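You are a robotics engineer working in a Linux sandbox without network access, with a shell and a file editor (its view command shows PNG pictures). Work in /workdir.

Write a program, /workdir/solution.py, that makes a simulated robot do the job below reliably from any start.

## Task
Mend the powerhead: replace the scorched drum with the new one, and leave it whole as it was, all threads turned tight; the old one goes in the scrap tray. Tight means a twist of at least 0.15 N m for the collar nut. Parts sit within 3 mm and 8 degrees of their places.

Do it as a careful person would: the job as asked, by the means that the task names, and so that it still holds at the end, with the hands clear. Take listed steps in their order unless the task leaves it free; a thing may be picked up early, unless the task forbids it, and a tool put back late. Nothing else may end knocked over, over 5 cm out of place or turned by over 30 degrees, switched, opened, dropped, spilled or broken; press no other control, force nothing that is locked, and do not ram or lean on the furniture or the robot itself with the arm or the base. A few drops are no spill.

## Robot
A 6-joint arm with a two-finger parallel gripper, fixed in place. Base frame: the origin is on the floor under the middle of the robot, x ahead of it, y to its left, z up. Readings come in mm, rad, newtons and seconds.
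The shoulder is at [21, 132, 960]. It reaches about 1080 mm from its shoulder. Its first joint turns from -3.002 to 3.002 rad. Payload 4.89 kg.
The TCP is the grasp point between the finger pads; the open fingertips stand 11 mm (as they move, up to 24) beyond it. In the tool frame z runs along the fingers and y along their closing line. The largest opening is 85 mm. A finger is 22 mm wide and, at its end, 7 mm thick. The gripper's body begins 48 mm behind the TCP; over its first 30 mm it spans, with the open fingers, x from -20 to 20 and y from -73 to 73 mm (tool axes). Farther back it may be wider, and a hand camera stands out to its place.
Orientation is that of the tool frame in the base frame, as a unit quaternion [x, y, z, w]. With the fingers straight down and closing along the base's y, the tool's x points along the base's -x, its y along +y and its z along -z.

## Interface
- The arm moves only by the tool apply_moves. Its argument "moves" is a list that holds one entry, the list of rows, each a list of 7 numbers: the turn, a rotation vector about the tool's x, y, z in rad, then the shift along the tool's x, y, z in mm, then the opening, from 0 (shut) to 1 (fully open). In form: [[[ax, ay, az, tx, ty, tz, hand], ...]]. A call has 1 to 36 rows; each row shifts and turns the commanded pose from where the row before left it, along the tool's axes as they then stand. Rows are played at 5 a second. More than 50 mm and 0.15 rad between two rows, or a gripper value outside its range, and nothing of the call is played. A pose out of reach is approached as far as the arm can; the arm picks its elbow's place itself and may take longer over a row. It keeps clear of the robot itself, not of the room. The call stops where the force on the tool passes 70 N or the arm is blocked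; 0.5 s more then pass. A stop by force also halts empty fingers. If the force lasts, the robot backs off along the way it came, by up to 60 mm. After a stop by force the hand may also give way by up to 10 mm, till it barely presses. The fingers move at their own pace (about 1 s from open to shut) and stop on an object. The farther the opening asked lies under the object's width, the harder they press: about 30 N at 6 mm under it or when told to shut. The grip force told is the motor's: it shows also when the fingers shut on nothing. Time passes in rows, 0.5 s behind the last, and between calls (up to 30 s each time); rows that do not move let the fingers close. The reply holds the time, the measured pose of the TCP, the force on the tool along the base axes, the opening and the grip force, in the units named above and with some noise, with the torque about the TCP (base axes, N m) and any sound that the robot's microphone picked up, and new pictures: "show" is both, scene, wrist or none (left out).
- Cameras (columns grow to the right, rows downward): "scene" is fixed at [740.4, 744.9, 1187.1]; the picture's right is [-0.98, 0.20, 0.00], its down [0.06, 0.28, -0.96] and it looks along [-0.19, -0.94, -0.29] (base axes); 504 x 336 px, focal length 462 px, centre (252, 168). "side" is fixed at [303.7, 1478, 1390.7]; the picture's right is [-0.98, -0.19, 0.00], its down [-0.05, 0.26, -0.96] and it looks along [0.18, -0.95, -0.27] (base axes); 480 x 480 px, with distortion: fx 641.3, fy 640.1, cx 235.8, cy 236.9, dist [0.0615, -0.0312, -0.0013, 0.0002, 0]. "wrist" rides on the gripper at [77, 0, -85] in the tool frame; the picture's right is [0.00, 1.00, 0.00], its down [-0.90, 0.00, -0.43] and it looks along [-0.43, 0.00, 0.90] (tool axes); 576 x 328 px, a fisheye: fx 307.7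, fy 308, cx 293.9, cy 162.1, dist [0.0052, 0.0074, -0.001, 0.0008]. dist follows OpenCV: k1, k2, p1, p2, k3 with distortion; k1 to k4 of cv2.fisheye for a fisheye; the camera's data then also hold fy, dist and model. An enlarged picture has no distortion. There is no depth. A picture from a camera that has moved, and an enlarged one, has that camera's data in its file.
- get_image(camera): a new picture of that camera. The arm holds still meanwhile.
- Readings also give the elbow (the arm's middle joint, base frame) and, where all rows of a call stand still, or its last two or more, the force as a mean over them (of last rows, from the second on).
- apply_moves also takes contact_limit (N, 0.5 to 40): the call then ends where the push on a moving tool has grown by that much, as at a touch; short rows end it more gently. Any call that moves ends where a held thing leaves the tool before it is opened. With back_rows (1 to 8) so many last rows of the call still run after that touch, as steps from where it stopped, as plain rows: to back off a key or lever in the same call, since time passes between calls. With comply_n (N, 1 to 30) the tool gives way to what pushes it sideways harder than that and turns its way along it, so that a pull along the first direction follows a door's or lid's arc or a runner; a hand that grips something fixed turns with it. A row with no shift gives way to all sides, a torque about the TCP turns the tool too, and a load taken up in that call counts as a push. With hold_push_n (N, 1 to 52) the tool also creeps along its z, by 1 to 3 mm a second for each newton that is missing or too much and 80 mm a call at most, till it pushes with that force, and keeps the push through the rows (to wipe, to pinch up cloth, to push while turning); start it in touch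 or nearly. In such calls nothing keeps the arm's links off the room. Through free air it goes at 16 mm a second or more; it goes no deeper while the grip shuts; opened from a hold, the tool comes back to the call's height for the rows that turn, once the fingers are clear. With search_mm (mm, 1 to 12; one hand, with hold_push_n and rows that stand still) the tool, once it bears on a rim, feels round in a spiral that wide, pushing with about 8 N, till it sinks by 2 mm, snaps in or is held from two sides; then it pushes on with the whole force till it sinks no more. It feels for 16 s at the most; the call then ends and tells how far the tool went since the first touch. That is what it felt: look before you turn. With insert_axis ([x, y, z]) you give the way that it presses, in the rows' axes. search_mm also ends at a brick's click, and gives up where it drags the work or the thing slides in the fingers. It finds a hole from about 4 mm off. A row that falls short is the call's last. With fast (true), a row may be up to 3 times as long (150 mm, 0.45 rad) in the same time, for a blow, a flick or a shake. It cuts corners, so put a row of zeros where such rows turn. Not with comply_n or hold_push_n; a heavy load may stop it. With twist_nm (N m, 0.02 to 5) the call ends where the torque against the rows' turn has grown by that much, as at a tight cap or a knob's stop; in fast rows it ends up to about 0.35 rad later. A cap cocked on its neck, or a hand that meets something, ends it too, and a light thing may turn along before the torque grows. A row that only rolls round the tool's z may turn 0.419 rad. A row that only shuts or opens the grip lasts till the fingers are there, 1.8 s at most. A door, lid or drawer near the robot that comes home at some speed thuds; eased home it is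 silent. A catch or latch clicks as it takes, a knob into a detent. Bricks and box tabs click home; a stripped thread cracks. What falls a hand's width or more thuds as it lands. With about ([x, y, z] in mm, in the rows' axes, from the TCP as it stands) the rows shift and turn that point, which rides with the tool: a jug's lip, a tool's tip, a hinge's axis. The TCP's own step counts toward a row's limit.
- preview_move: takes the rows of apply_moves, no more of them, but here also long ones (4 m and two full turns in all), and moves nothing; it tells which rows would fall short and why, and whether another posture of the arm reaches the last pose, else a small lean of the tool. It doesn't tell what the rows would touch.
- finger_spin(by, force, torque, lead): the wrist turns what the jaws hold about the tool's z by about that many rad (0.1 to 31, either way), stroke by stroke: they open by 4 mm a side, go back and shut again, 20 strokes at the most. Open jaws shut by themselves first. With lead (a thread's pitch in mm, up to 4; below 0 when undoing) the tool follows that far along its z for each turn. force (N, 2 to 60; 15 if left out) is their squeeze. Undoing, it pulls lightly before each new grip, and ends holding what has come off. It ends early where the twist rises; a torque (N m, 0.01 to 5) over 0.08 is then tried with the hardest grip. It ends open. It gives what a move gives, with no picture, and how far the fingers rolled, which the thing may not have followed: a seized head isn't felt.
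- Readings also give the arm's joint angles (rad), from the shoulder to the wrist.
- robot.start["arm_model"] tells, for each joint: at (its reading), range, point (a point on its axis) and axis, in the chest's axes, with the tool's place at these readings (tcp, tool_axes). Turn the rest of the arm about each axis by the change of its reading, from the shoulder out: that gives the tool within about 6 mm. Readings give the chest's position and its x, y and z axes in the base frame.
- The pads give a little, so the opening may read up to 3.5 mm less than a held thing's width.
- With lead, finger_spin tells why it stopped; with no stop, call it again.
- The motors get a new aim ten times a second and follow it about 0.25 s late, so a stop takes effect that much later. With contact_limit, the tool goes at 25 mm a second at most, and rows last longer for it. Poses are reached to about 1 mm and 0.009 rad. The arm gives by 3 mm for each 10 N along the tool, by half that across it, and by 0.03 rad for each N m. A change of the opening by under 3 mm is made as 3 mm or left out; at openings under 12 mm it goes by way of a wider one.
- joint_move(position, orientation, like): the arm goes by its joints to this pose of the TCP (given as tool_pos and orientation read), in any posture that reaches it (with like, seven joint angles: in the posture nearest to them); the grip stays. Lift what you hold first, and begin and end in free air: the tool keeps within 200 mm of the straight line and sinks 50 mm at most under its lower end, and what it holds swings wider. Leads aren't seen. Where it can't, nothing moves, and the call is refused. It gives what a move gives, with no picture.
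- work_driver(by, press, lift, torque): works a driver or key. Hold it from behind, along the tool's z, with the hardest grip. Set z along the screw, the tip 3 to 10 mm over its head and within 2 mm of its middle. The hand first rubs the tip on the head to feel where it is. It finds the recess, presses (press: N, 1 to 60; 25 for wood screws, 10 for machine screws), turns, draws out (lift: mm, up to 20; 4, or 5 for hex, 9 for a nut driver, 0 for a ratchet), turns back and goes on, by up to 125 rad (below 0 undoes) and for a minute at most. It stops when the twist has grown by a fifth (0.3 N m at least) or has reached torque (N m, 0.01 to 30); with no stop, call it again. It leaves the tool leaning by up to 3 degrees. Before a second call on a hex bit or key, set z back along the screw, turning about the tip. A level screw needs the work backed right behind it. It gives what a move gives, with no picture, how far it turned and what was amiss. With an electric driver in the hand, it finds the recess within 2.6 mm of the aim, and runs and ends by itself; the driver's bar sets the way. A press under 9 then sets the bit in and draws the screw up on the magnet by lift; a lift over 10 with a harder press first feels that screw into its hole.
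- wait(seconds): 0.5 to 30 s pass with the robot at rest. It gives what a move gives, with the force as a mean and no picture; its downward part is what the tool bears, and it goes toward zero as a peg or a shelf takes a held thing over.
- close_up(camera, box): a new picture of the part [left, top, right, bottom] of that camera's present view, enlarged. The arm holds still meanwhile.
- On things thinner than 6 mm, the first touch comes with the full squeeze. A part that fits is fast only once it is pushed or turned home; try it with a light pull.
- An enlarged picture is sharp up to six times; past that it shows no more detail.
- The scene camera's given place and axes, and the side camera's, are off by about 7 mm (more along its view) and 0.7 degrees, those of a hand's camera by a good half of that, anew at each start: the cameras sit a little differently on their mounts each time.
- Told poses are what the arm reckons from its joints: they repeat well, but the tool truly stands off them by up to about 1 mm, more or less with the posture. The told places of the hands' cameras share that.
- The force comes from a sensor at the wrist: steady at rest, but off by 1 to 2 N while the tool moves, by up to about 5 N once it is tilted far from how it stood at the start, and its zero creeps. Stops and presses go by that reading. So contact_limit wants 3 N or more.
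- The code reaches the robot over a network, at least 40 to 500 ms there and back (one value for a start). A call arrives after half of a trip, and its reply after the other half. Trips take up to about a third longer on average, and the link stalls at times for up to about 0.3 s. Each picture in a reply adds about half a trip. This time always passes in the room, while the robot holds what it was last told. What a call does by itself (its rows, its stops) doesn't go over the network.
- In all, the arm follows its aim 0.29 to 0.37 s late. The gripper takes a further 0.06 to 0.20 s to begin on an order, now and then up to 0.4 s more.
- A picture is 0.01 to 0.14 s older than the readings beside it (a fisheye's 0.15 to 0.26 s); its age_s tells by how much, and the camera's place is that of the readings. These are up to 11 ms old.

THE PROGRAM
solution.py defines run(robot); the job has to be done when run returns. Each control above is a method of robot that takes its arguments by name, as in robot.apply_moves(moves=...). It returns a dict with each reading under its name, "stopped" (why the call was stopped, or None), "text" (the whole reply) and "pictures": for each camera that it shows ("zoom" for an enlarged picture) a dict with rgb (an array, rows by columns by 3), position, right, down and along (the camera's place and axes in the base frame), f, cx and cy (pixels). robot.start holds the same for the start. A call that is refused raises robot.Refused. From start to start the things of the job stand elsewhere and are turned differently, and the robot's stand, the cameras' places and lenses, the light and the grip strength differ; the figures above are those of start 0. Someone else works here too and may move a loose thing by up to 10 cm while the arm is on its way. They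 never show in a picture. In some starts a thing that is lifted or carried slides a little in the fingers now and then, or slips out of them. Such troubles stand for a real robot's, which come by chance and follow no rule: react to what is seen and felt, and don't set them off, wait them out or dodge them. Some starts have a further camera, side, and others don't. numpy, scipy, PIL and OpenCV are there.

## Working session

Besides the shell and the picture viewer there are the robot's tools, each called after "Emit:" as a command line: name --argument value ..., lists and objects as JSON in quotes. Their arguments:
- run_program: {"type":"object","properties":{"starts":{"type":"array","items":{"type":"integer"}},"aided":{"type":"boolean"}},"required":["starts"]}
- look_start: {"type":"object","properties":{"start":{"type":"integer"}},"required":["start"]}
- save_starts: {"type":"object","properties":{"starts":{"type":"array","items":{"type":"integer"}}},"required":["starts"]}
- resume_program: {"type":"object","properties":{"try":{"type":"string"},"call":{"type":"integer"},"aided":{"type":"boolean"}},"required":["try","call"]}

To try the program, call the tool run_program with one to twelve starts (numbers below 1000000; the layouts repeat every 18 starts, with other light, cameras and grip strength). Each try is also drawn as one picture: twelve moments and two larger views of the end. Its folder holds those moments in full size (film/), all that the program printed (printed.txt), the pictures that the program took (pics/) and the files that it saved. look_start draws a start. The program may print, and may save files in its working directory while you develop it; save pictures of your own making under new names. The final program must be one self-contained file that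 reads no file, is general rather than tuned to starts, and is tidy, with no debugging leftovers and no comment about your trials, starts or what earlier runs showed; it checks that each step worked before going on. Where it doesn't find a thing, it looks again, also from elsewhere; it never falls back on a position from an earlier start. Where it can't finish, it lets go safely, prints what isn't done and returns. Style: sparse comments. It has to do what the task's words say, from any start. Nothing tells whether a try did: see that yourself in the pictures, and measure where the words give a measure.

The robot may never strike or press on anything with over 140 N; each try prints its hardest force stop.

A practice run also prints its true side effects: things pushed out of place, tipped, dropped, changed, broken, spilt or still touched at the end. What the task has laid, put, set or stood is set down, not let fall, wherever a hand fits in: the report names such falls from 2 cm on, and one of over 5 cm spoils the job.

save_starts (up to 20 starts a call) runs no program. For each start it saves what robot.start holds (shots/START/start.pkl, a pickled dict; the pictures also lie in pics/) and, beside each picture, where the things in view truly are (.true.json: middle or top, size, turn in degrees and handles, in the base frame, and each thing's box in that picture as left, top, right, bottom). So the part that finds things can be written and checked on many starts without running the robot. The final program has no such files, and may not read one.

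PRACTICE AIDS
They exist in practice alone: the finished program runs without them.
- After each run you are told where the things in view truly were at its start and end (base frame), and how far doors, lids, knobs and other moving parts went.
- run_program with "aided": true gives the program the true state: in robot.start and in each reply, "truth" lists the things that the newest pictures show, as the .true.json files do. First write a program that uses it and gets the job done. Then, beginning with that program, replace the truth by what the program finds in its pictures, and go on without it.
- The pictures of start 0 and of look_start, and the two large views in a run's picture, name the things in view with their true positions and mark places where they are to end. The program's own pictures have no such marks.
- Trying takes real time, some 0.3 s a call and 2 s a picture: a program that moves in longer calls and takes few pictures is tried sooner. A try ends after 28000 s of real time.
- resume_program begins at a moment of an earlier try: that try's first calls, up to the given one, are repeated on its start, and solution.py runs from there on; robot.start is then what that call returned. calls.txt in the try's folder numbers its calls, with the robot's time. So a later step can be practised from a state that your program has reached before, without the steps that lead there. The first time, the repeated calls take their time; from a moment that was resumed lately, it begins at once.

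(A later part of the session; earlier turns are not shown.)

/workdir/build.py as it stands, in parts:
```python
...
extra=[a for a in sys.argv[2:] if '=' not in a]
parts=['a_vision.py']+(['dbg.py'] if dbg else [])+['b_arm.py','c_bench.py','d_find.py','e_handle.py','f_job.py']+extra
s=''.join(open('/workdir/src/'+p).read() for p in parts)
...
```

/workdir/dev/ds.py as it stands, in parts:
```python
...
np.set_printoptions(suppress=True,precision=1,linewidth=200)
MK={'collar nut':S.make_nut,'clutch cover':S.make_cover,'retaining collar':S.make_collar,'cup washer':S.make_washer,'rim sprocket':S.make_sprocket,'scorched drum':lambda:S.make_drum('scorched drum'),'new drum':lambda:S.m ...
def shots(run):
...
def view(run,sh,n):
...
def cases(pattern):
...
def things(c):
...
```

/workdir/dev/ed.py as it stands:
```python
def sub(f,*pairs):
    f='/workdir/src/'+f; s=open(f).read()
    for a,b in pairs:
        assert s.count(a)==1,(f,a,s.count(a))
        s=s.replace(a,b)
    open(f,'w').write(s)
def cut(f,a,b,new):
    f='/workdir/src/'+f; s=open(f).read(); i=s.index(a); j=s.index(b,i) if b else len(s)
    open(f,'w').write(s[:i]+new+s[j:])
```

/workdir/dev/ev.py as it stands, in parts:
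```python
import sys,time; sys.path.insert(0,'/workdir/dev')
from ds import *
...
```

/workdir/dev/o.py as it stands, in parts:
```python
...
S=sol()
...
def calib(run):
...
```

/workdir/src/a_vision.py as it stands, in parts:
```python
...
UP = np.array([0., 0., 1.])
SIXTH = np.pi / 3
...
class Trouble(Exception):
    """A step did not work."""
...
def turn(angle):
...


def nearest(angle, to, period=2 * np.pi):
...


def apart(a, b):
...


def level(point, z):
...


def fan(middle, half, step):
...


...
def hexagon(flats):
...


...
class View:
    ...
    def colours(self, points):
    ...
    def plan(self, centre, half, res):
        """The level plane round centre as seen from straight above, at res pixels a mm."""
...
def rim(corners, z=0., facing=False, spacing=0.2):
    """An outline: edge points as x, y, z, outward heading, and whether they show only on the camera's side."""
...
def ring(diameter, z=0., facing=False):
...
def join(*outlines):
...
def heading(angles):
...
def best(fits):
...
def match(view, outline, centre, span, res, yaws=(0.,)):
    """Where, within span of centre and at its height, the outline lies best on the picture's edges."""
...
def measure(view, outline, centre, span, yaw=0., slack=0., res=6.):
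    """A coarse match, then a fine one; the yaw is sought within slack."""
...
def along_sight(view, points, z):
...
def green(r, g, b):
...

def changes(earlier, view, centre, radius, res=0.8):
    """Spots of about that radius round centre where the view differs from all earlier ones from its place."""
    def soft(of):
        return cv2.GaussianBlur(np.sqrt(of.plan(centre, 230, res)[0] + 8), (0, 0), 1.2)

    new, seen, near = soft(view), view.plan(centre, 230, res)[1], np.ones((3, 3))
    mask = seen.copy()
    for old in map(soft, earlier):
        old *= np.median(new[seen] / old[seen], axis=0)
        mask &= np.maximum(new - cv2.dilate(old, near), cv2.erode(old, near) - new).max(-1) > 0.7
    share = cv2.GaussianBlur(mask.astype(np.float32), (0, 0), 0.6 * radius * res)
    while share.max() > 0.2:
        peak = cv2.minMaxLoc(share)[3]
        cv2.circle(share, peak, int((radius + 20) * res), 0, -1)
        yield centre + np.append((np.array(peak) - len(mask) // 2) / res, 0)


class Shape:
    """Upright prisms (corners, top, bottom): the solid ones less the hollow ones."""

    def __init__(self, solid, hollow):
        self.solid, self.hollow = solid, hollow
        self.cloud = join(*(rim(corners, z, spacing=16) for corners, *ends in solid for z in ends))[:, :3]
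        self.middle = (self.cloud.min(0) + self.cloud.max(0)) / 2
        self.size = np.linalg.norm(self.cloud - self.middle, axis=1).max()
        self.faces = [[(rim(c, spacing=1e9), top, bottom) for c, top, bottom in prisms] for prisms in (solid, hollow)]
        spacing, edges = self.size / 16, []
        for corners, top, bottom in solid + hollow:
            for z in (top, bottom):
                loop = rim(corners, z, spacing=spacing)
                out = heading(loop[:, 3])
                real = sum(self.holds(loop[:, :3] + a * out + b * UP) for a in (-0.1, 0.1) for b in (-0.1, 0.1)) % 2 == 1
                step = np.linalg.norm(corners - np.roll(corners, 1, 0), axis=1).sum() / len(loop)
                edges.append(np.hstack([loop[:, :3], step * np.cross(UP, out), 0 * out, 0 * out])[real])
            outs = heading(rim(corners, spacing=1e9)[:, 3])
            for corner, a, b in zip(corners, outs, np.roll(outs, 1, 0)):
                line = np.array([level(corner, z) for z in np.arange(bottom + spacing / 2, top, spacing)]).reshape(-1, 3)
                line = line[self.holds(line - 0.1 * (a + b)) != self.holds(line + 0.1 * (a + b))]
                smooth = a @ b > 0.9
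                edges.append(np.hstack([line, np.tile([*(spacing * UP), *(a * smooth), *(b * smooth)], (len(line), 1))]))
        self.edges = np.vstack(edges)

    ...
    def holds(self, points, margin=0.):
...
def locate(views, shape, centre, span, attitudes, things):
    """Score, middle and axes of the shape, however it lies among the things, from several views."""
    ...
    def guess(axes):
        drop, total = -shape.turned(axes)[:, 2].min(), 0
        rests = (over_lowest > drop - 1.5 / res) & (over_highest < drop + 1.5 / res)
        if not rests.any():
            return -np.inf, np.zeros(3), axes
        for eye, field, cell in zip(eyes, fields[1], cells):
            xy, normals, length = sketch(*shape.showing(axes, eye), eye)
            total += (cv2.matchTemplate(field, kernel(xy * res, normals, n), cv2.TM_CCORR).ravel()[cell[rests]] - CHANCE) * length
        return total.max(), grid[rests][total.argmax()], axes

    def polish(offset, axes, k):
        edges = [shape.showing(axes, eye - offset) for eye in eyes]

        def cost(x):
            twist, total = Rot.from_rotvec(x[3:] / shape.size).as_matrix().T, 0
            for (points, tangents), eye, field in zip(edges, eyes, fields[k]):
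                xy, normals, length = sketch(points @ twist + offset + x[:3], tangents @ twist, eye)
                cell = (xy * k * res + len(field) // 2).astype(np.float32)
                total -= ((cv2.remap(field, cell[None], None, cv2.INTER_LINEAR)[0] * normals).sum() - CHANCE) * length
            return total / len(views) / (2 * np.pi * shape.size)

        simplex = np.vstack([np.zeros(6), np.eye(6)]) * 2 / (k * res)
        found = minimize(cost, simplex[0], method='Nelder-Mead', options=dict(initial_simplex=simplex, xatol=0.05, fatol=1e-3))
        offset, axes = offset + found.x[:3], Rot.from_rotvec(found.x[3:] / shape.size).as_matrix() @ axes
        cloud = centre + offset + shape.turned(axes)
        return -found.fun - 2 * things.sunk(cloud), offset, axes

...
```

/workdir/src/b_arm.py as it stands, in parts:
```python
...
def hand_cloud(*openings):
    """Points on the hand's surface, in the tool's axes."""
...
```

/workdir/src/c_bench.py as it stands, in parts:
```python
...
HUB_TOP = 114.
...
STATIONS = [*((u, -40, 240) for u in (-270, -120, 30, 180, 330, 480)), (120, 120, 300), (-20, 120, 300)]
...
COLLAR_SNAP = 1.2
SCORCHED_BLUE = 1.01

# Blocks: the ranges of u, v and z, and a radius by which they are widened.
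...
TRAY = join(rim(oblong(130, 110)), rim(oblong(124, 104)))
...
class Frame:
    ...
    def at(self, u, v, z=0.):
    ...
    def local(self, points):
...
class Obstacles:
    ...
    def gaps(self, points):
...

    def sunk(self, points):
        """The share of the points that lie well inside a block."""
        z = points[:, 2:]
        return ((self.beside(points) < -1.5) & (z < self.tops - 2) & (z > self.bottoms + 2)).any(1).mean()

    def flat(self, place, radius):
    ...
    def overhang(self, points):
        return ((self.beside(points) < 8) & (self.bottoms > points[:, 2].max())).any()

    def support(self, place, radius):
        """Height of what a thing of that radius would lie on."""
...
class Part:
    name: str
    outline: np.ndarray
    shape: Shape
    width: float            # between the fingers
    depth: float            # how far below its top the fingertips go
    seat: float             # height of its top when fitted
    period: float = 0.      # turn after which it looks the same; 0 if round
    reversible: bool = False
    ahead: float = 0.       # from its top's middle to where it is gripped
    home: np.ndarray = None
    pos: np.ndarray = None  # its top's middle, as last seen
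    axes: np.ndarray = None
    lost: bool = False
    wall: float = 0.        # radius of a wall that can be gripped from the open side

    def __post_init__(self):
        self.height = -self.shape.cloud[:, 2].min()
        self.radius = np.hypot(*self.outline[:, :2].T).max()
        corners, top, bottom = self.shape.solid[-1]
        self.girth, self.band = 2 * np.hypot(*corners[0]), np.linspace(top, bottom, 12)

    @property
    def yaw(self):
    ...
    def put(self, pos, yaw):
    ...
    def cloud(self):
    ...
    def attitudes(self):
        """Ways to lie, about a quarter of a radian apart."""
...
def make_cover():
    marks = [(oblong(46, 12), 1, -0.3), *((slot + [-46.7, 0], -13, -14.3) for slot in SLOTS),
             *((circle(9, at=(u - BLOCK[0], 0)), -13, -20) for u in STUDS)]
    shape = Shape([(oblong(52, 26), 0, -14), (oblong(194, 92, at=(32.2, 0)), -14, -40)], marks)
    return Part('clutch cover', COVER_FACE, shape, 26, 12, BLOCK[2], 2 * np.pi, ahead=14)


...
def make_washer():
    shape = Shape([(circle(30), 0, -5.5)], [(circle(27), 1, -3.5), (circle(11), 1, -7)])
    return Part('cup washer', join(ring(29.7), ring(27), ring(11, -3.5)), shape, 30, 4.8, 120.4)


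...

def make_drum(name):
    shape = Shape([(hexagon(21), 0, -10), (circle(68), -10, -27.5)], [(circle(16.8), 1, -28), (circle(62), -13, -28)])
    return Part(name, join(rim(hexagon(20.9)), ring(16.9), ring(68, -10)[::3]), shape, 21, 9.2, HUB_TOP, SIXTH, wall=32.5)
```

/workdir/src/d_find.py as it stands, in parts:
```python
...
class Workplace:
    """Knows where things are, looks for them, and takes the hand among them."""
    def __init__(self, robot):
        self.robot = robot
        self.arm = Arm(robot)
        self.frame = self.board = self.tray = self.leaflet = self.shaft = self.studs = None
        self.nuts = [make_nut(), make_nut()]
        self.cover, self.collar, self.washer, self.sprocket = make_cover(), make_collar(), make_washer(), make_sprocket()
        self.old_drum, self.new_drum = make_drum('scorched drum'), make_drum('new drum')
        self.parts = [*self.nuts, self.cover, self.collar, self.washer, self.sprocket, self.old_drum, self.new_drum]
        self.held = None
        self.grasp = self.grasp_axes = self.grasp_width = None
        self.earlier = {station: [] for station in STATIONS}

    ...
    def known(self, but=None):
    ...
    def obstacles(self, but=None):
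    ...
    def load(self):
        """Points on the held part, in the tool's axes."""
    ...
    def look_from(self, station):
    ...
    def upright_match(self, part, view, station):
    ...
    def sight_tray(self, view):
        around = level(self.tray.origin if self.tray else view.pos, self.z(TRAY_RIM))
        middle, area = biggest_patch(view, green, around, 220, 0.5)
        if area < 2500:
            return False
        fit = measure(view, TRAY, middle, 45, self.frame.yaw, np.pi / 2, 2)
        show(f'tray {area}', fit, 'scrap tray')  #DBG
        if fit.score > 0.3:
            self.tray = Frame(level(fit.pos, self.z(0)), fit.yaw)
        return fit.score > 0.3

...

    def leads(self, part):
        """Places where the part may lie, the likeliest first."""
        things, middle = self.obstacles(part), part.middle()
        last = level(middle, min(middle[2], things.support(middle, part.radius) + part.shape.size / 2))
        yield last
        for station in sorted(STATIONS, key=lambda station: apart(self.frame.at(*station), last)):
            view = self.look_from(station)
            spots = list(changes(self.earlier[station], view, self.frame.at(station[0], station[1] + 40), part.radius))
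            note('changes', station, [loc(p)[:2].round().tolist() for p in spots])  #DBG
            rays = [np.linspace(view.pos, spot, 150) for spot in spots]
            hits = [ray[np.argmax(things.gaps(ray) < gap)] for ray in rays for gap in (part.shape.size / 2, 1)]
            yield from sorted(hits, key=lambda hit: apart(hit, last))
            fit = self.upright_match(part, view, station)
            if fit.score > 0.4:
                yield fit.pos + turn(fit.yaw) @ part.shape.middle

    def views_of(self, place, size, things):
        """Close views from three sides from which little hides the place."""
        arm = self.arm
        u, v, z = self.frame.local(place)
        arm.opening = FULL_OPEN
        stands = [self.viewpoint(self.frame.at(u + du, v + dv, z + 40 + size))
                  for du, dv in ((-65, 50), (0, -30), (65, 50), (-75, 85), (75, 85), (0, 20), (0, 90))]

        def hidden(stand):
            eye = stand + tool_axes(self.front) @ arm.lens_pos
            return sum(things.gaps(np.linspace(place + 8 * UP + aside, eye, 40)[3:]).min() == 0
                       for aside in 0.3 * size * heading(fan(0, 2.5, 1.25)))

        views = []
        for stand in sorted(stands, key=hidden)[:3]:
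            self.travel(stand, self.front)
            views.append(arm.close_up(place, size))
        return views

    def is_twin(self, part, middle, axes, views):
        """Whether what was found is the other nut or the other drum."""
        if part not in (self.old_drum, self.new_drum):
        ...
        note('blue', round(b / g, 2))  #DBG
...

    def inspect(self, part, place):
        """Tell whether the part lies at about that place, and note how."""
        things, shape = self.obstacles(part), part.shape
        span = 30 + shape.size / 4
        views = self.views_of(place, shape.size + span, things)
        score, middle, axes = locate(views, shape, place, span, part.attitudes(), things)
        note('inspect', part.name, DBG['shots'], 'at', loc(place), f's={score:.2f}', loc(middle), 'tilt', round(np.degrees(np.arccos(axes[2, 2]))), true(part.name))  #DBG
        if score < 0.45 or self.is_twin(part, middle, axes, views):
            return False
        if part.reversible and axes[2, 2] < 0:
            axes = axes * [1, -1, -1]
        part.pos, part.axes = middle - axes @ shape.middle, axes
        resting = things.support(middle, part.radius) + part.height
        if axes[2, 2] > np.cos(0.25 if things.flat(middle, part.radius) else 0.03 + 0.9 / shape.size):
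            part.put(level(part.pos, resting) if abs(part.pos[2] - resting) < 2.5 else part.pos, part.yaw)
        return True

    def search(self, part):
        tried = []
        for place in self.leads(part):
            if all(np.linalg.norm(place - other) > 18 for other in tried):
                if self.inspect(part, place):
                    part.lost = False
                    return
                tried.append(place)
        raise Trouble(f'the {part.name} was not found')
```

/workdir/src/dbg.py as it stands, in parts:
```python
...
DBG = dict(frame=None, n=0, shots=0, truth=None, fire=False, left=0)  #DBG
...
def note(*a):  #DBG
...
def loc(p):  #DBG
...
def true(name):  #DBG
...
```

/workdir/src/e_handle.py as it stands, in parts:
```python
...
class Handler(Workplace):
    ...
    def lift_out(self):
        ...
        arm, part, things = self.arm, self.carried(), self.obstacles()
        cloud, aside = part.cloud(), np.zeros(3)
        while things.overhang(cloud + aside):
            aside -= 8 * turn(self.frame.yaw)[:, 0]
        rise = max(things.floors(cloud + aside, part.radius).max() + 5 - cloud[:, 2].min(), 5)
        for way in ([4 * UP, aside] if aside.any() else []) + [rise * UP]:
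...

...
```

```bash
cd /workdir && cat > /tmp/e.py <<'EOF'
import sys; sys.path.insert(0,'/workdir/dev')
from ed import *
sub('a_vision.py',("""            for z in (top, bottom):
                loop =""","""            for z in sorted({z for _, *ends in solid + hollow for z in ends if bottom <= z <= top}):
                loop ="""),
("things.sunk(cloud)","things.sunk(cloud, 0.22 * shape.size)"),
("(over_lowest > drop - 1.5 / res)","(over_lowest > drop - 3 / res)"))
sub('c_bench.py',("""    def sunk(self, points):
        \"\"\"The share of the points that lie well inside a block.\"\"\"""","""    def sunk(self, points, depth):
        \"\"\"The share of the points that lie that deep inside a block.\"\"\""""),("(z < self.tops - 2) & (z > self.bottoms + 2)","(z < self.tops - depth) & (z > self.bottoms + 2)"))
EOF
python3 /tmp/e.py && sed -i 's/python3 dev\/t7/&/' /dev/null; time python3 dev/ev.py 020,021 > /tmp/ev.txt; grep THERE /tmp/ev.txt | cut -c1-150; echo; grep -v THERE /tmp/ev.txt | sed 's/np.float64//g' | awk '{for(i=1;i<=NF;i++) if($i ~ /^s=/){s=substr($i,3); if(s>0.3) print}}' | cut -c1-150; wc -l /tmp/ev.txt
```

```text
020_start15#65 collar nut THERE ok  s=1.06 err=1.3 tilt=2/0 [(1.06, 2)] 6s
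020_start16#28 cup washer THERE ok  s=1.27 err=0.7 tilt=3/0 [(1.27, 3)] 3s
020_start16#31 cup washer THERE ok  s=1.21 err=0.8 tilt=4/0 [(1.21, 4)] 3s
020_start5#64 collar nut THERE ok  s=1.09 err=0.5 tilt=1/0 [(1.09, 1)] 6s
020_start5#67 collar nut THERE ok  s=1.14 err=0.9 tilt=1/0 [(1.14, 1)] 7s
020_start5#75 collar nut THERE ok  s=0.91 err=0.9 tilt=24/26 [(0.91, 24)] 7s
020_start5#78 collar nut THERE ok  s=0.82 err=0.8 tilt=22/22 [(0.82, 22)] 7s
020_start5#95 collar nut THERE ok  s=1.04 err=0.4 tilt=2/0 [(1.04, 2)] 6s
020_start5#98 collar nut THERE ok  s=1.09 err=0.3 tilt=1/0 [(1.09, 1)] 6s
020_start7#76 collar nut THERE ok  s=1.07 err=1.1 tilt=1/0 [(1.07, 1)] 6s
020_start7#79 collar nut THERE ok  s=0.95 err=0.6 tilt=4/0 [(0.95, 4)] 6s
020_start7#82 collar nut THERE ok  s=0.92 err=0.6 tilt=5/0 [(0.92, 5), (0.09, 172)] 6s
020_start7#85 collar nut THERE ok  s=0.97 err=0.7 tilt=4/0 [(0.97, 4)] 6s
020_start9#23 collar nut THERE ok  s=1.10 err=1.0 tilt=2/0 [(1.1, 2)] 7s
021_start0#48 scorched drum THERE ok  s=1.50 err=1.8 tilt=173/173 [(1.5, 173), (0.39, 3)] 8s
021_start0#51 scorched drum THERE ok  s=1.61 err=1.8 tilt=180/180 [(1.61, 180)] 6s
021_start0#64 scorched drum THERE ok  s=1.43 err=2.2 tilt=180/180 [(1.43, 180)] 6s
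021_start1#45 scorched drum THERE ok  s=1.14 err=1.4 tilt=180/180 [(1.14, 180)] 7s
021_start10#107 new drum  THERE ok  s=1.35 err=1.5 tilt=180/180 [(1.35, 180)] 8s
021_start10#114 new drum  THERE ok  s=1.18 err=1.3 tilt=180/180 [(1.18, 180)] 8s

020_start4#32 scorched drum no        s=0.34 err=203.2 tilt=149/168 [(0.34, 149), (-0.24, 6)] 7s
020_start7#63 collar nut no    ok  s=0.52 err=1.5 tilt=2/0 [(0.52, 2), (-0.12, 170)] 6s
020_start9#19 collar nut no    ok  s=1.04 err=1.2 tilt=1/0 [(1.04, 1)] 6s
021_start0#38 scorched drum no        s=0.87 err=126.5 tilt=97/173 [(0.87, 97)] 7s
021_start0#42 scorched drum no    ok  s=0.92 err=1.8 tilt=174/173 [(0.92, 174)] 8s
021_start0#45 scorched drum no        s=0.61 err=98.9 tilt=77/173 [(0.61, 77)] 8s
021_start0#54 scorched drum no    ok  s=1.10 err=2.0 tilt=179/180 [(1.1, 179)] 7s
021_start0#58 scorched drum no    ok  s=1.06 err=2.1 tilt=180/180 [(1.06, 180)] 7s
021_start0#61 scorched drum no    ok  s=0.92 err=1.9 tilt=179/180 [(0.92, 179), (-0.4, 4)] 7s
021_start0#76 scorched drum no        s=0.30 err=94.6 tilt=123/32 [(0.3, 123), (-0.81, 8), (0.06, 170)] 8s
021_start0#79 scorched drum no        s=0.32 err=111.3 tilt=86/32 [(0.32, 86)] 7s
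021_start0#82 scorched drum no        s=0.54 err=109.5 tilt=84/32 [(0.54, 84)] 7s
021_start0#85 scorched drum no        s=0.33 err=145.4 tilt=80/32 [(0.33, 80), (-0.8, 3)] 7s
021_start0#88 scorched drum no        s=0.43 err=9.3 tilt=149/32 [(0.43, 149)] 7s
021_start0#93 scorched drum no        s=0.61 err=73.1 tilt=91/0 [(0.61, 91)] 7s
021_start0#97 scorched drum no        s=0.48 err=58.1 tilt=87/0 [(0.48, 87)] 8s
021_start0#100 scorched drum no    ok  s=0.78 err=0.9 tilt=1/0 [(0.78, 1)] 8s
021_start1#38 scorched drum no    ok  s=0.81 err=1.2 tilt=179/180 [(0.81, 179)] 8s
021_start1#42 scorched drum no    ok  s=0.97 err=1.0 tilt=179/180 [(0.97, 179), (0.42, 7)] 8s
021_start1#53 scorched drum no        s=0.64 err=92.2 tilt=91/0 [(0.64, 91), (-1.0, 14)] 8s
021_start1#57 scorched drum no        s=0.78 err=86.1 tilt=80/0 [(0.78, 80)] 9s
021_start1#60 scorched drum no    ok  s=0.74 err=0.9 tilt=1/0 [(0.74, 1), (0.39, 176)] 7s
021_start1#77 new drum  no    ok  s=0.71 err=0.9 tilt=2/0 [(0.71, 2), (0.1, 177)] 7s
021_start10#38 scorched drum no    ok  s=1.13 err=1.8 tilt=179/180 [(1.13, 179)] 8s
021_start10#42 scorched drum no    ok  s=1.20 err=2.0 tilt=179/180 [(1.2, 179)] 8s
021_start10#65 new drum  no        s=0.33 err=167.9 tilt=86/180 [(0.33, 86), (-0.26, 168)] 8s
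021_start10#86 new drum  no        s=0.36 err=193.5 tilt=7/180 [(0.36, 7), (-0.04, 172)] 7s
021_start10#101 new drum  no        s=0.30 err=247.7 tilt=89/180 [(0.3, 89)] 9s
021_start10#104 new drum  no        s=0.36 err=227.9 tilt=103/180 [(0.36, 103)] 9s
021_start10#110 new drum  no    ok  s=1.08 err=1.2 tilt=179/180 [(1.08, 179), (0.46, 7)] 8s
021_start3#43 new drum  no        s=0.50 err=292.6 tilt=94/0 [(0.5, 94), (0.04, 3), (-0.15, 169)] 9s
021_start3#65 new drum  no        s=0.33 err=313.1 tilt=8/0 [(0.33, 8), (-0.06, 172)] 8s
021_start3#89 new drum  no        s=0.45 err=361.9 tilt=78/0 [(0.45, 78), (-1.38, 173)] 9s
021_start3#92 new drum  no        s=0.50 err=356.2 tilt=72/0 [(0.5, 72), (-1.1, 6), (-0.78, 178)] 9s
021_start3#101 new drum  no        s=0.47 err=107.4 tilt=152/0 [(0.47, 152)] 9s
021_start3#104 new drum  no        s=0.66 err=106.6 tilt=2/0 [(0.66, 2)] 9s
021_start3#107 new drum  no        s=0.75 err=106.6 tilt=2/0 [(0.75, 2), (0.36, 173)] 9s
021_start3#110 new drum  no        s=1.10 err=106.7 tilt=1/0 [(1.1, 1), (0.61, 172)] 8s
021_start3#113 new drum  no        s=0.42 err=113.0 tilt=98/0 [(0.42, 98)] 10s
021_start3#116 new drum  no        s=0.43 err=112.4 tilt=99/0 [(0.43, 99)] 9s
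021_start3#119 new drum  no    ok  s=0.72 err=1.5 tilt=2/0 [(0.72, 2)] 9s
021_start3#122 new drum  no        s=0.86 err=106.4 tilt=2/0 [(0.86, 2)] 9s
021_start3#125 new drum  no    ok  s=0.65 err=0.8 tilt=1/0 [(0.65, 1)] 7s
021_start3#130 new drum  no        s=0.40 err=78.3 tilt=105/0 [(0.4, 105)] 8s
021_start3#134 new drum  no        s=0.31 err=86.0 tilt=102/0 [(0.31, 102)] 9s
021_start3#137 new drum  no        s=0.52 err=114.0 tilt=154/0 [(0.52, 154)] 8s
021_start3#143 new drum  no    ok  s=0.79 err=1.4 tilt=2/0 [(0.79, 2), (0.24, 172)] 6s
115 /tmp/ev.txtsed: couldn't edit /dev/null: not a regular file

real	7m14.357s
user	14m13.136s
sys	0m5.498s
```

```bash
cd /workdir && cat > dev/ev2.py <<'EOF'
"""locate on the cases named in /tmp/ev.txt with s>0.3, cached in /tmp/ev2.pkl"""
import sys,time; sys.path.insert(0,'/workdir/dev')
from ds import *
from multiprocessing import Pool
cv2.setNumThreads(1)
def one(c):
    sh=shots(c['run']); F,_=calib(c['run']); n=c['n']; V=[view(c['run'],sh,k) for k in (n-2,n-1,n)]
    P=MK[c['name']]()
    c['res']=S.locate(V,P.shape,F.at(*c['place']),30+P.shape.size/4,P.attitudes(),things(c))
    return c
if __name__=='__main__':
    keep={l.split()[0] for l in open('/tmp/ev.txt') if float(re.search(r's=(\S+)',l)[1])>0.42}
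    C=[c for c in cases('runs/02[01]*') if f"{c['run'][5:]}#{c['n']}" in keep]
    with Pool(2) as p: pickle.dump(p.map(one,C,1),open('/tmp/ev2.pkl','wb'))
EOF
time python3 dev/ev2.py
cat > dev/t8.py <<'EOF'
import sys,time; sys.path.insert(0,'/workdir/dev')
from ds import *
def inner(shape):
    g=np.stack(np.meshgrid(*[np.linspace(a,b,n+2)[1:-1] for a,b,n in zip(shape.cloud.min(0),shape.cloud.max(0),(17,17,9))]),-1).reshape(-1,3)
    return g[shape.holds(g,0.5)]
def tints(v,pts):
    c=np.log(v.colours(pts)+10); return c[:,[0,2]]-c[:,1:2]
for c in pickle.load(open('/tmp/ev2.pkl','rb')):
    run=c['run']; sh=shots(run); F,_=calib(run); P=MK[c['name']](); I=inner(P.shape); ref=None
    for l in open(run+'/log.txt'):
        m=re.match(r'(?:spot )?'+c['name']+r' #(\d+): \[(.*?)\] yaw=(\S+) s=(\S+)',l)
        if m and float(m[4])>0.4:
            ref=np.median(tints(view(run,sh,int(m[1])),F.at(*np.array(m[2].split(),float))+I@S.turn(np.radians(float(m[3]))).T),0); break
    s,mid,ax=c['res']; n=c['n']; V=[view(run,sh,k) for k in (n-2,n-1,n)]
    t=np.vstack([tints(v,mid+(I-P.shape.middle)@ax.T) for v in V]); d=np.linalg.norm(t-ref,axis=1)
    err=np.linalg.norm(F.local(mid)-c['true'][0])
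    print(run[5:],n,c['name'],len(I),'OK ' if err<4 else 'bad',f's={s:.2f}',np.round(ref*100),np.round(np.median(t,0)*100),[int(100*(d<k).mean()) for k in (.06,.1,.15)])
EOF
python3 dev/t8.py | sort -k5,5 -s
```

```text
021_start0 38 scorched drum 326 bad s=0.87 [-1. 28.] [-19. -23.] [0, 0, 0]
021_start0 42 scorched drum 326 OK  s=0.92 [-1. 28.] [ 0. 26.] [50, 66, 74]
021_start0 45 scorched drum 326 bad s=0.61 [-1. 28.] [-20. -24.] [0, 0, 0]
021_start0 48 scorched drum 326 OK  s=1.50 [-1. 28.] [ 0. 26.] [46, 62, 71]
021_start0 51 scorched drum 326 OK  s=1.61 [-1. 28.] [-3. 28.] [59, 82, 93]
021_start0 54 scorched drum 326 OK  s=1.10 [-1. 28.] [-3. 27.] [61, 75, 84]
021_start0 58 scorched drum 326 OK  s=1.06 [-1. 28.] [-3. 27.] [62, 76, 84]
021_start0 61 scorched drum 326 OK  s=0.92 [-1. 28.] [-3. 27.] [64, 77, 87]
021_start0 64 scorched drum 326 OK  s=1.43 [-1. 28.] [-3. 28.] [61, 83, 93]
021_start0 82 scorched drum 326 bad s=0.54 [-1. 28.] [-19. -22.] [0, 0, 0]
021_start0 88 scorched drum 326 bad s=0.43 [-1. 28.] [-3. 25.] [80, 83, 86]
021_start0 93 scorched drum 326 bad s=0.61 [-1. 28.] [-20. -22.] [0, 0, 0]
021_start0 97 scorched drum 326 bad s=0.48 [-1. 28.] [-21. -25.] [0, 0, 0]
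021_start0 100 scorched drum 326 OK  s=0.78 [-1. 28.] [-3. 28.] [94, 96, 98]
021_start1 38 scorched drum 326 OK  s=0.81 [-4. 28.] [-4. 27.] [64, 79, 90]
021_start1 42 scorched drum 326 OK  s=0.97 [-4. 28.] [-4. 28.] [65, 82, 91]
021_start1 45 scorched drum 326 OK  s=1.14 [-4. 28.] [-4. 27.] [60, 77, 88]
021_start1 53 scorched drum 326 bad s=0.64 [-4. 28.] [-21. -22.] [0, 0, 0]
021_start1 57 scorched drum 326 bad s=0.78 [-4. 28.] [-22. -23.] [0, 0, 0]
021_start1 60 scorched drum 326 OK  s=0.74 [-4. 28.] [-5. 28.] [92, 94, 95]
021_start1 77 new drum 326 OK  s=0.71 [ 15. -14.] [ 2. -8.] [2, 11, 52]
021_start10 38 scorched drum 326 OK  s=1.13 [-1. 23.] [-2. 23.] [65, 81, 89]
021_start10 42 scorched drum 326 OK  s=1.20 [-1. 23.] [-2. 23.] [67, 83, 92]
021_start10 107 new drum 326 OK  s=1.35 [ 13. -20.] [  4. -12.] [11, 30, 77]
021_start10 110 new drum 326 OK  s=1.08 [ 13. -20.] [  3. -11.] [9, 18, 67]
021_start10 114 new drum 326 OK  s=1.18 [ 13. -20.] [  4. -12.] [10, 31, 80]
021_start3 43 new drum 326 bad s=0.50 [ 11. -27.] [ 79. -16.] [0, 0, 6]
021_start3 89 new drum 326 bad s=0.45 [ 11. -27.] [ 15. -24.] [23, 47, 65]
021_start3 92 new drum 326 bad s=0.50 [ 11. -27.] [ 2. -9.] [0, 0, 1]
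021_start3 101 new drum 326 bad s=0.47 [ 11. -27.] [-2. 23.] [0, 0, 0]
021_start3 104 new drum 326 bad s=0.66 [ 11. -27.] [-2. 23.] [0, 0, 0]
021_start3 107 new drum 326 bad s=0.75 [ 11. -27.] [-2. 23.] [0, 0, 0]
021_start3 110 new drum 326 bad s=1.10 [ 11. -27.] [-2. 23.] [0, 0, 0]
021_start3 116 new drum 326 bad s=0.43 [ 11. -27.] [  5. -13.] [0, 1, 8]
021_start3 119 new drum 326 OK  s=0.72 [ 11. -27.] [  5. -15.] [3, 15, 53]
021_start3 122 new drum 326 bad s=0.86 [ 11. -27.] [-1. 23.] [0, 0, 0]
021_start3 125 new drum 326 OK  s=0.65 [ 11. -27.] [  5. -14.] [3, 18, 52]
021_start3 137 new drum 326 bad s=0.52 [ 11. -27.] [-2. 22.] [0, 0, 0]
021_start3 143 new drum 326 OK  s=0.79 [ 11. -27.] [  5. -14.] [3, 17, 47]
020_start16 28 cup washer 532 OK  s=1.27 [ 35. -95.] [ 38. -97.] [38, 59, 75]
020_start16 31 cup washer 532 OK  s=1.21 [ 35. -95.] [ 38. -97.] [38, 60, 77]
020_start15 65 collar nut 880 OK  s=1.06 [ 16. -20.] [ 18. -22.] [68, 79, 90]
020_start5 64 collar nut 880 OK  s=1.09 [ 15. -20.] [ 14. -18.] [70, 83, 93]
020_start5 67 collar nut 880 OK  s=1.14 [ 15. -20.] [ 14. -18.] [67, 85, 94]
020_start5 75 collar nut 880 OK  s=0.91 [ 15. -20.] [ 21. -30.] [10, 31, 75]
020_start5 78 collar nut 880 OK  s=0.82 [ 15. -20.] [ 19. -27.] [35, 58, 85]
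020_start5 95 collar nut 880 OK  s=1.04 [ 15. -20.] [ 11. -14.] [25, 78, 92]
020_start5 98 collar nut 880 OK  s=1.09 [ 15. -20.] [ 12. -15.] [39, 83, 93]
020_start7 63 collar nut 880 OK  s=0.52 [ 11. -12.] [ 10. -12.] [69, 80, 89]
020_start7 76 collar nut 880 OK  s=1.07 [ 11. -12.] [ 10. -12.] [72, 81, 85]
020_start7 79 collar nut 880 OK  s=0.95 [ 11. -12.] [ 10. -12.] [77, 83, 87]
020_start7 82 collar nut 880 OK  s=0.92 [ 11. -12.] [ 10. -11.] [77, 82, 87]
020_start7 85 collar nut 880 OK  s=0.97 [ 11. -12.] [ 10. -12.] [76, 83, 86]
020_start9 19 collar nut 880 OK  s=1.04 [  7. -12.] [ 5. -9.] [52, 82, 85]
020_start9 23 collar nut 880 OK  s=1.10 [  7. -12.] [ 5. -9.] [66, 86, 92]
real	3m19.826s
user	6m32.005s
sys	0m3.362s
```

```bash
cd /workdir && cat > dev/t9.py <<'EOF'
import sys,time; sys.path.insert(0,'/workdir/dev')
from ds import *
from t8 import inner,tints
EOF
python3 - <<'EOF'
import sys,time; sys.path.insert(0,'/workdir/dev')
from ds import *
def inner(shape):
    g=np.stack(np.meshgrid(*[np.linspace(a,b,n+2)[1:-1] for a,b,n in zip(shape.cloud.min(0),shape.cloud.max(0),(17,17,9))]),-1).reshape(-1,3)
    return g[shape.holds(g,0.5)]
def tints(v,pts):
    c=np.log(v.colours(pts)+10); return c[:,[0,2]]-c[:,1:2]
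for name,mk in MK.items():
    P=mk(); I=inner(P.shape); out=[]
    for run in sorted(glob.glob('runs/02[01]*')):
        sh=shots(run); F,_=calib(run)
        for l in open(run+'/log.txt'):
            m=re.match(r'spot '+name+r' #(\d+): \[(.*?)\] yaw=(\S+) s=(\S+)',l)
            if m and float(m[4])>0.5:
                out.append(np.median(tints(view(run,sh,int(m[1])),F.at(*np.array(m[2].split(),float))+I@S.turn(np.radians(float(m[3]))).T),0))
    out=np.array(out)*100; print(name,len(out),np.median(out,0),out.min(0),out.max(0))
EOF
rm dev/t9.py
```

```text
collar nut 57 [  8.4 -12.7] [  2.3 -22.3] [17.5 -7.9]
clutch cover 29 [83.5 -9.9] [ 75.9 -17.6] [99.6 -5.3]
retaining collar 42 [  4.1 -12.8] [  0.  -20.1] [12.7  0. ]
cup washer 29 [ 33.  -94.4] [  26.6 -106.9] [ 42.8 -85.9]
rim sprocket 28 [ 7.4 -9.3] [  1.3 -19.4] [16.6 -3.8]
scorched drum 21 [-1.4 27.2] [-5.7 18.2] [ 8.3 30.6]
new drum 17 [  6.3 -11. ] [  1.4 -20.2] [15.7 -9.5]
```

```bash
cd /workdir && cat > /tmp/e.py <<'EOF'
import sys; sys.path.insert(0,'/workdir/dev')
from ed import *
cut('a_vision.py',"def changes(","class Shape:",'''def tinted(rgb, tint):
    """Which colours have about that tint: the logarithms of red and of blue over green."""
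    logs = np.log(rgb + 10)
    return np.linalg.norm(logs[..., ::2] - logs[..., 1:2] - tint, axis=-1) < 0.2 + 0.1 * np.hypot(*tint)


def changes(earlier, view, centre, radius, tint, res=0.8):
    """Spots of about that radius and tint that no earlier view from the same place shows, the plainest first."""
    def soft(image):
        return cv2.GaussianBlur(np.sqrt(image + 8), (0, 0), 1.2)

    image, seen = view.plan(centre, 230, res)
    new, near, mask = soft(image), np.ones((3, 3)), seen & tinted(image, tint)
    for old in (soft(other.plan(centre, 230, res)[0]) for other in earlier):
        old *= np.median(new[seen] / old[seen], axis=0)
        mask &= np.maximum(new - cv2.dilate(old, near), cv2.erode(old, near) - new).max(-1) > 0.7
    share = cv2.GaussianBlur(mask.astype(np.float32), (0, 0), 0.6 * radius * res)
    rows, columns = np.nonzero((share > 0.1) & (share == maximum_filter(share, int(3 * radius * res))))
    DBG['shares'] = np.sort(share[rows, columns])[::-1]  #DBG
    return [centre + (np.array([columns[k], rows[k], len(mask) // 2]) - len(mask) // 2) / res
            for k in np.argsort(-share[rows, columns])]


''')
sub('a_vision.py',("""        spacing, edges = self.size / 16, []
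""","""        grid = np.array(list(product(*np.linspace(self.cloud.min(0), self.cloud.max(0), 16)[1:-1].T)))
        self.inside = grid[self.holds(grid, 0.5)] - self.middle
        spacing, edges = self.size / 16, []
"""))
sub('c_bench.py',("SCORCHED_BLUE = 1.01\n","STEEL, SCORCHED, BRASS, RED_PAINT = (0.08, -0.13), (0., 0.25), (0.34, -0.96), (0.86, -0.1)\n"),
("""    wall: float = 0.        # radius of a wall that can be gripped from the open side
""",""),
("""    ahead: float = 0.       # from its top's middle to where it is gripped
""","""    ahead: float = 0.       # from its top's middle to where it is gripped
    wall: float = 0.        # radius of a wall that can be gripped from the open side
    tint: tuple = STEEL
"""),
("2 * np.pi, ahead=14)","2 * np.pi, ahead=14, tint=RED_PAINT)"),
("shape, 30, 4.8, 120.4)","shape, 30, 4.8, 120.4, tint=BRASS)"),
("def make_drum(name):","def make_drum(name, tint):"),
("""    return Part(name, join(rim(hexagon(20.9)), ring(16.9), ring(68, -10)[::3]), shape, 21, 9.2, HUB_TOP, SIXTH, wall=32.5)""",
"""    outline = join(rim(hexagon(20.9)), ring(16.9), ring(68, -10)[::3])
    return Part(name, outline, shape, 21, 9.2, HUB_TOP, SIXTH, wall=32.5, tint=tint)"""),
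("< 8) & (self.bottoms","< 4) & (self.bottoms"))
sub('d_find.py',("make_drum('scorched drum'), make_drum('new drum')","make_drum('scorched drum', SCORCHED), make_drum('new drum', STEEL)"),
("fit = measure(view, TRAY, middle, 45, self.frame.yaw, np.pi / 2, 2)","fit = best(measure(view, TRAY, middle, 45, self.frame.yaw + k * np.pi / 4, np.pi / 8, 2) for k in (-1, 0, 1, 2))"))
cut('d_find.py',"    def leads(","    def views_of(",'''    def leads(self, part):
        """Places where the part may lie, the likeliest first."""
        things, middle, rise = self.obstacles(part), part.middle(), part.shape.size / 2
        last = level(middle, min(middle[2], things.support(middle, part.radius) + rise))
        yield last
        for station in sorted(STATIONS, key=lambda station: apart(self.frame.at(*station), last)):
            view = self.look_from(station)
            spots = changes(self.earlier[station], view, self.frame.at(station[0], station[1] + 40), part.radius, part.tint)
            note('changes', DBG['shots'], station, [loc(p)[:2].round().tolist() for p in spots], DBG['shares'], true(part.name))  #DBG
            for spot in spots[:6]:
                ray = np.linspace(view.pos, spot, 150)
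                yield along_sight(view, spot, ray[np.argmax(things.gaps(ray) < 1), 2] + rise)
            fit = self.upright_match(part, view, station)
            if fit.score > 0.4:
                yield fit.pos + turn(fit.yaw) @ part.shape.middle

''')
cut('d_find.py',"    def is_twin(",None,'''    def inspect(self, part, place):
        """Score, middle and axes of the part's likeliest pose at about that place."""
        things, shape = self.obstacles(part), part.shape
        span = 30 + shape.size / 4
        views = self.views_of(place, shape.size + span, things)
        score, middle, axes = locate(views, shape, place, span, part.attitudes(), things)
        colour = np.mean([tinted(view.colours(middle + shape.inside @ axes.T), part.tint) for view in views])
        note('inspect', part.name, DBG['shots'], 'at', loc(place), f's={score:.2f} c={colour:.2f}', loc(middle), 'tilt', round(np.degrees(np.arccos(axes[2, 2]))), true(part.name))  #DBG
        twin = any(other.name == part.name and np.linalg.norm(other.middle() - middle) < 10 for other in self.known(part))
        return 0. if colour < 0.35 or twin else score, middle, axes

    def adopt(self, part, middle, axes):
        things, shape = self.obstacles(part), part.shape
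        if part.reversible and axes[2, 2] < 0:
            axes = axes * [1, -1, -1]
        part.pos, part.axes, part.lost = middle - axes @ shape.middle, axes, False
        resting = things.support(middle, part.radius) + part.height
        if axes[2, 2] > np.cos(0.2 if things.flat(middle, part.radius) else 0.03 + 0.9 / shape.size):
            part.put(level(part.pos, resting) if abs(part.pos[2] - resting) < 2.5 else part.pos, part.yaw)

    def search(self, part):
        """Follow the leads until the part is plainly seen, or else settle for the best sighting."""
        tried, sightings = [], []
        for place in self.leads(part):
            while all(np.linalg.norm(place - other) > 18 for other in tried):
                score, middle, axes = self.inspect(part, place)
                if score > (0.65 if apart(middle, place) < 20 else 0.95):
                    return self.adopt(part, middle, axes)
                tried.append(place)
                sightings.append((score, middle, axes))
                if score > 0.3:
                    place = middle
        score, middle, axes = max(sightings, key=lambda sighting: sighting[0])
        if score < 0.35:
            raise Trouble(f'the {part.name} was not found')
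        self.adopt(part, middle, axes)
''')
sub('e_handle.py',("""        cloud, aside = part.cloud(), np.zeros(3)
        while things.overhang(cloud + aside):
            aside -= 8 * turn(self.frame.yaw)[:, 0]
        rise""","""        cloud = part.cloud()
        body = join(cloud, arm.pos + hand_cloud(arm.width) @ arm.axes.T) + 5 * UP
        shifts = [far * way for far in range(0, 130, 6) for way in heading(fan(0, 2.6, np.pi / 6))]
        shifts = [shift for shift in shifts if not things.overhang(cloud + shift)]
        aside = next((s for s in shifts if all(things.gaps(body + k * s).all() for k in (0.25, 0.5, 0.75, 1)) or not s.any()), shifts[0])
        rise"""))
EOF
python3 /tmp/e.py && sed -i "s/S.make_drum('scorched drum')/S.make_drum('scorched drum',S.SCORCHED)/; s/S.make_drum('new drum')/S.make_drum('new drum',S.STEEL)/" dev/ds.py && python3 build.py && cat > dev/t8.py <<'EOF'
import sys,time; sys.path.insert(0,'/workdir/dev')
from ds import *
for run in sorted(glob.glob('runs/02[01]*')):
    sh=shots(run); F,_=calib(run); out=[]
    for l in open(run+'/log.txt'):
        m=re.match(r'tray \S+ #(\d+): \[(.*?)\] yaw=(\S+) s=(\S+) T\[(.*?)\] y(\S+)',l)
        if m:
            J=S.Workplace.__new__(S.Workplace); J.frame=F; T=np.array(m[5].split(),float); J.tray=S.Frame(F.at(T[0],T[1]),0)
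            got=[]; ob=S.best; S.best=lambda f:(got.append(list(f)),ob(got[-1]))[1]
            J.sight_tray(view(run,sh,int(m[1]))); S.best=ob
            g=sorted(got[-1],key=lambda f:-f.score)
            out.append(f"{S.apart(F.local(g[0].pos),T):.0f}mm/{abs(S.nearest(np.degrees(g[0].yaw)-float(m[6]),0,180)):.0f}d {g[0].score:.2f}")
    print(run[5:],' | '.join(out))
for c in pickle.load(open('/tmp/ev2.pkl','rb')):
    run=c['run']; sh=shots(run); F,_=calib(run); P=MK[c['name']]()
    s,mid,ax=c['res']; n=c['n']; V=[view(run,sh,k) for k in (n-2,n-1,n)]
    col=np.mean([S.tinted(v.colours(mid+P.shape.inside@ax.T),P.tint) for v in V])
    print('OK' if np.linalg.norm(F.local(mid)-c['true'][0])<4 else 'bad',f'{s:.2f}/{col:.2f}',end='; ')
EOF
python3 dev/t8.py
```

```text
1671 lines
020_start12 2mm/0d 0.45 | 3mm/0d 0.66
020_start13 0mm/0d 0.40 | 3mm/0d 0.64 | 2mm/0d 0.65
020_start14 1mm/0d 0.48 | 2mm/0d 0.69 | 2mm/0d 0.68
020_start15 3mm/1d 0.36 | 1mm/0d 0.61
020_start16 
020_start2 1mm/0d 0.45 | 3mm/0d 0.44 | 1mm/0d 0.45 | 2mm/0d 0.65 | 1mm/0d 0.66
020_start4 
020_start5 1mm/1d 0.37 | 1mm/0d 0.62
020_start6 1mm/0d 0.49 | 3mm/0d 0.64 | 2mm/0d 0.59
020_start7 1mm/0d 0.45 | 3mm/0d 0.69
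020_start8 1mm/0d 0.45 | 2mm/0d 0.69 | 2mm/0d 0.68
020_start9 1mm/0d 0.48 | 1mm/0d 0.62 | 1mm/0d 0.61
021_start0 3mm/0d 0.61 | 1mm/0d 0.42 | 1mm/0d 0.46 | 2mm/0d 0.66 | 2mm/0d 0.66
021_start1 3mm/0d 0.62 | 1mm/0d 0.44 | 4mm/0d 0.49 | 1mm/0d 0.43 | 3mm/0d 0.44 | 2mm/0d 0.68 | 2mm/0d 0.70
021_start10 1mm/0d 0.59 | 1mm/1d 0.47 | 2mm/1d 0.66 | 3mm/1d 0.70
021_start3 0mm/0d 0.54 | 2mm/0d 0.51 | 3mm/0d 0.63 | 1mm/0d 0.62
OK 1.06/0.82; OK 1.27/0.92; OK 1.21/0.94; OK 1.09/0.96; OK 1.14/0.95; OK 0.91/0.50; OK 0.82/0.71; OK 1.04/0.93; OK 1.09/0.95; OK 0.52/0.97; OK 1.07/0.91; OK 0.95/0.93; OK 0.92/0.91; OK 0.97/0.92; OK 1.04/0.90; OK 1.10/0.97; bad 0.87/0.00; OK 0.92/0.81; bad 0.61/0.00; OK 1.50/0.80; OK 1.61/0.97; OK 1.10/0.91; OK 1.06/0.90; OK 0.92/0.91; OK 1.43/0.96; bad 0.54/0.00; bad 0.43/0.93; bad 0.61/0.00; bad 0.48/0.00; OK 0.78/0.97; OK 0.81/0.95; OK 0.97/0.97; OK 1.14/0.96; bad 0.64/0.00; bad 0.78/0.00; OK 0.74/0.96; OK 0.71/0.99; OK 1.13/0.93; OK 1.20/0.95; OK 1.35/0.97; OK 1.08/0.97; OK 1.18/0.97; bad 0.50/0.03; bad 0.45/0.67; bad 0.50/0.97; bad 0.47/0.05; bad 0.66/0.06; bad 0.75/0.06; bad 1.10/0.07; bad 0.43/0.61; OK 0.72/0.98; bad 0.86/0.06; OK 0.65/0.95; bad 0.52/0.08; OK 0.79/0.96; 
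```

```bash
cd /workdir && sed -i 's/colour < 0.35 or twin/colour < 0.25 or twin/' src/d_find.py && python3 build.py dbg DROPS=6
```

```text
1671 lines
```

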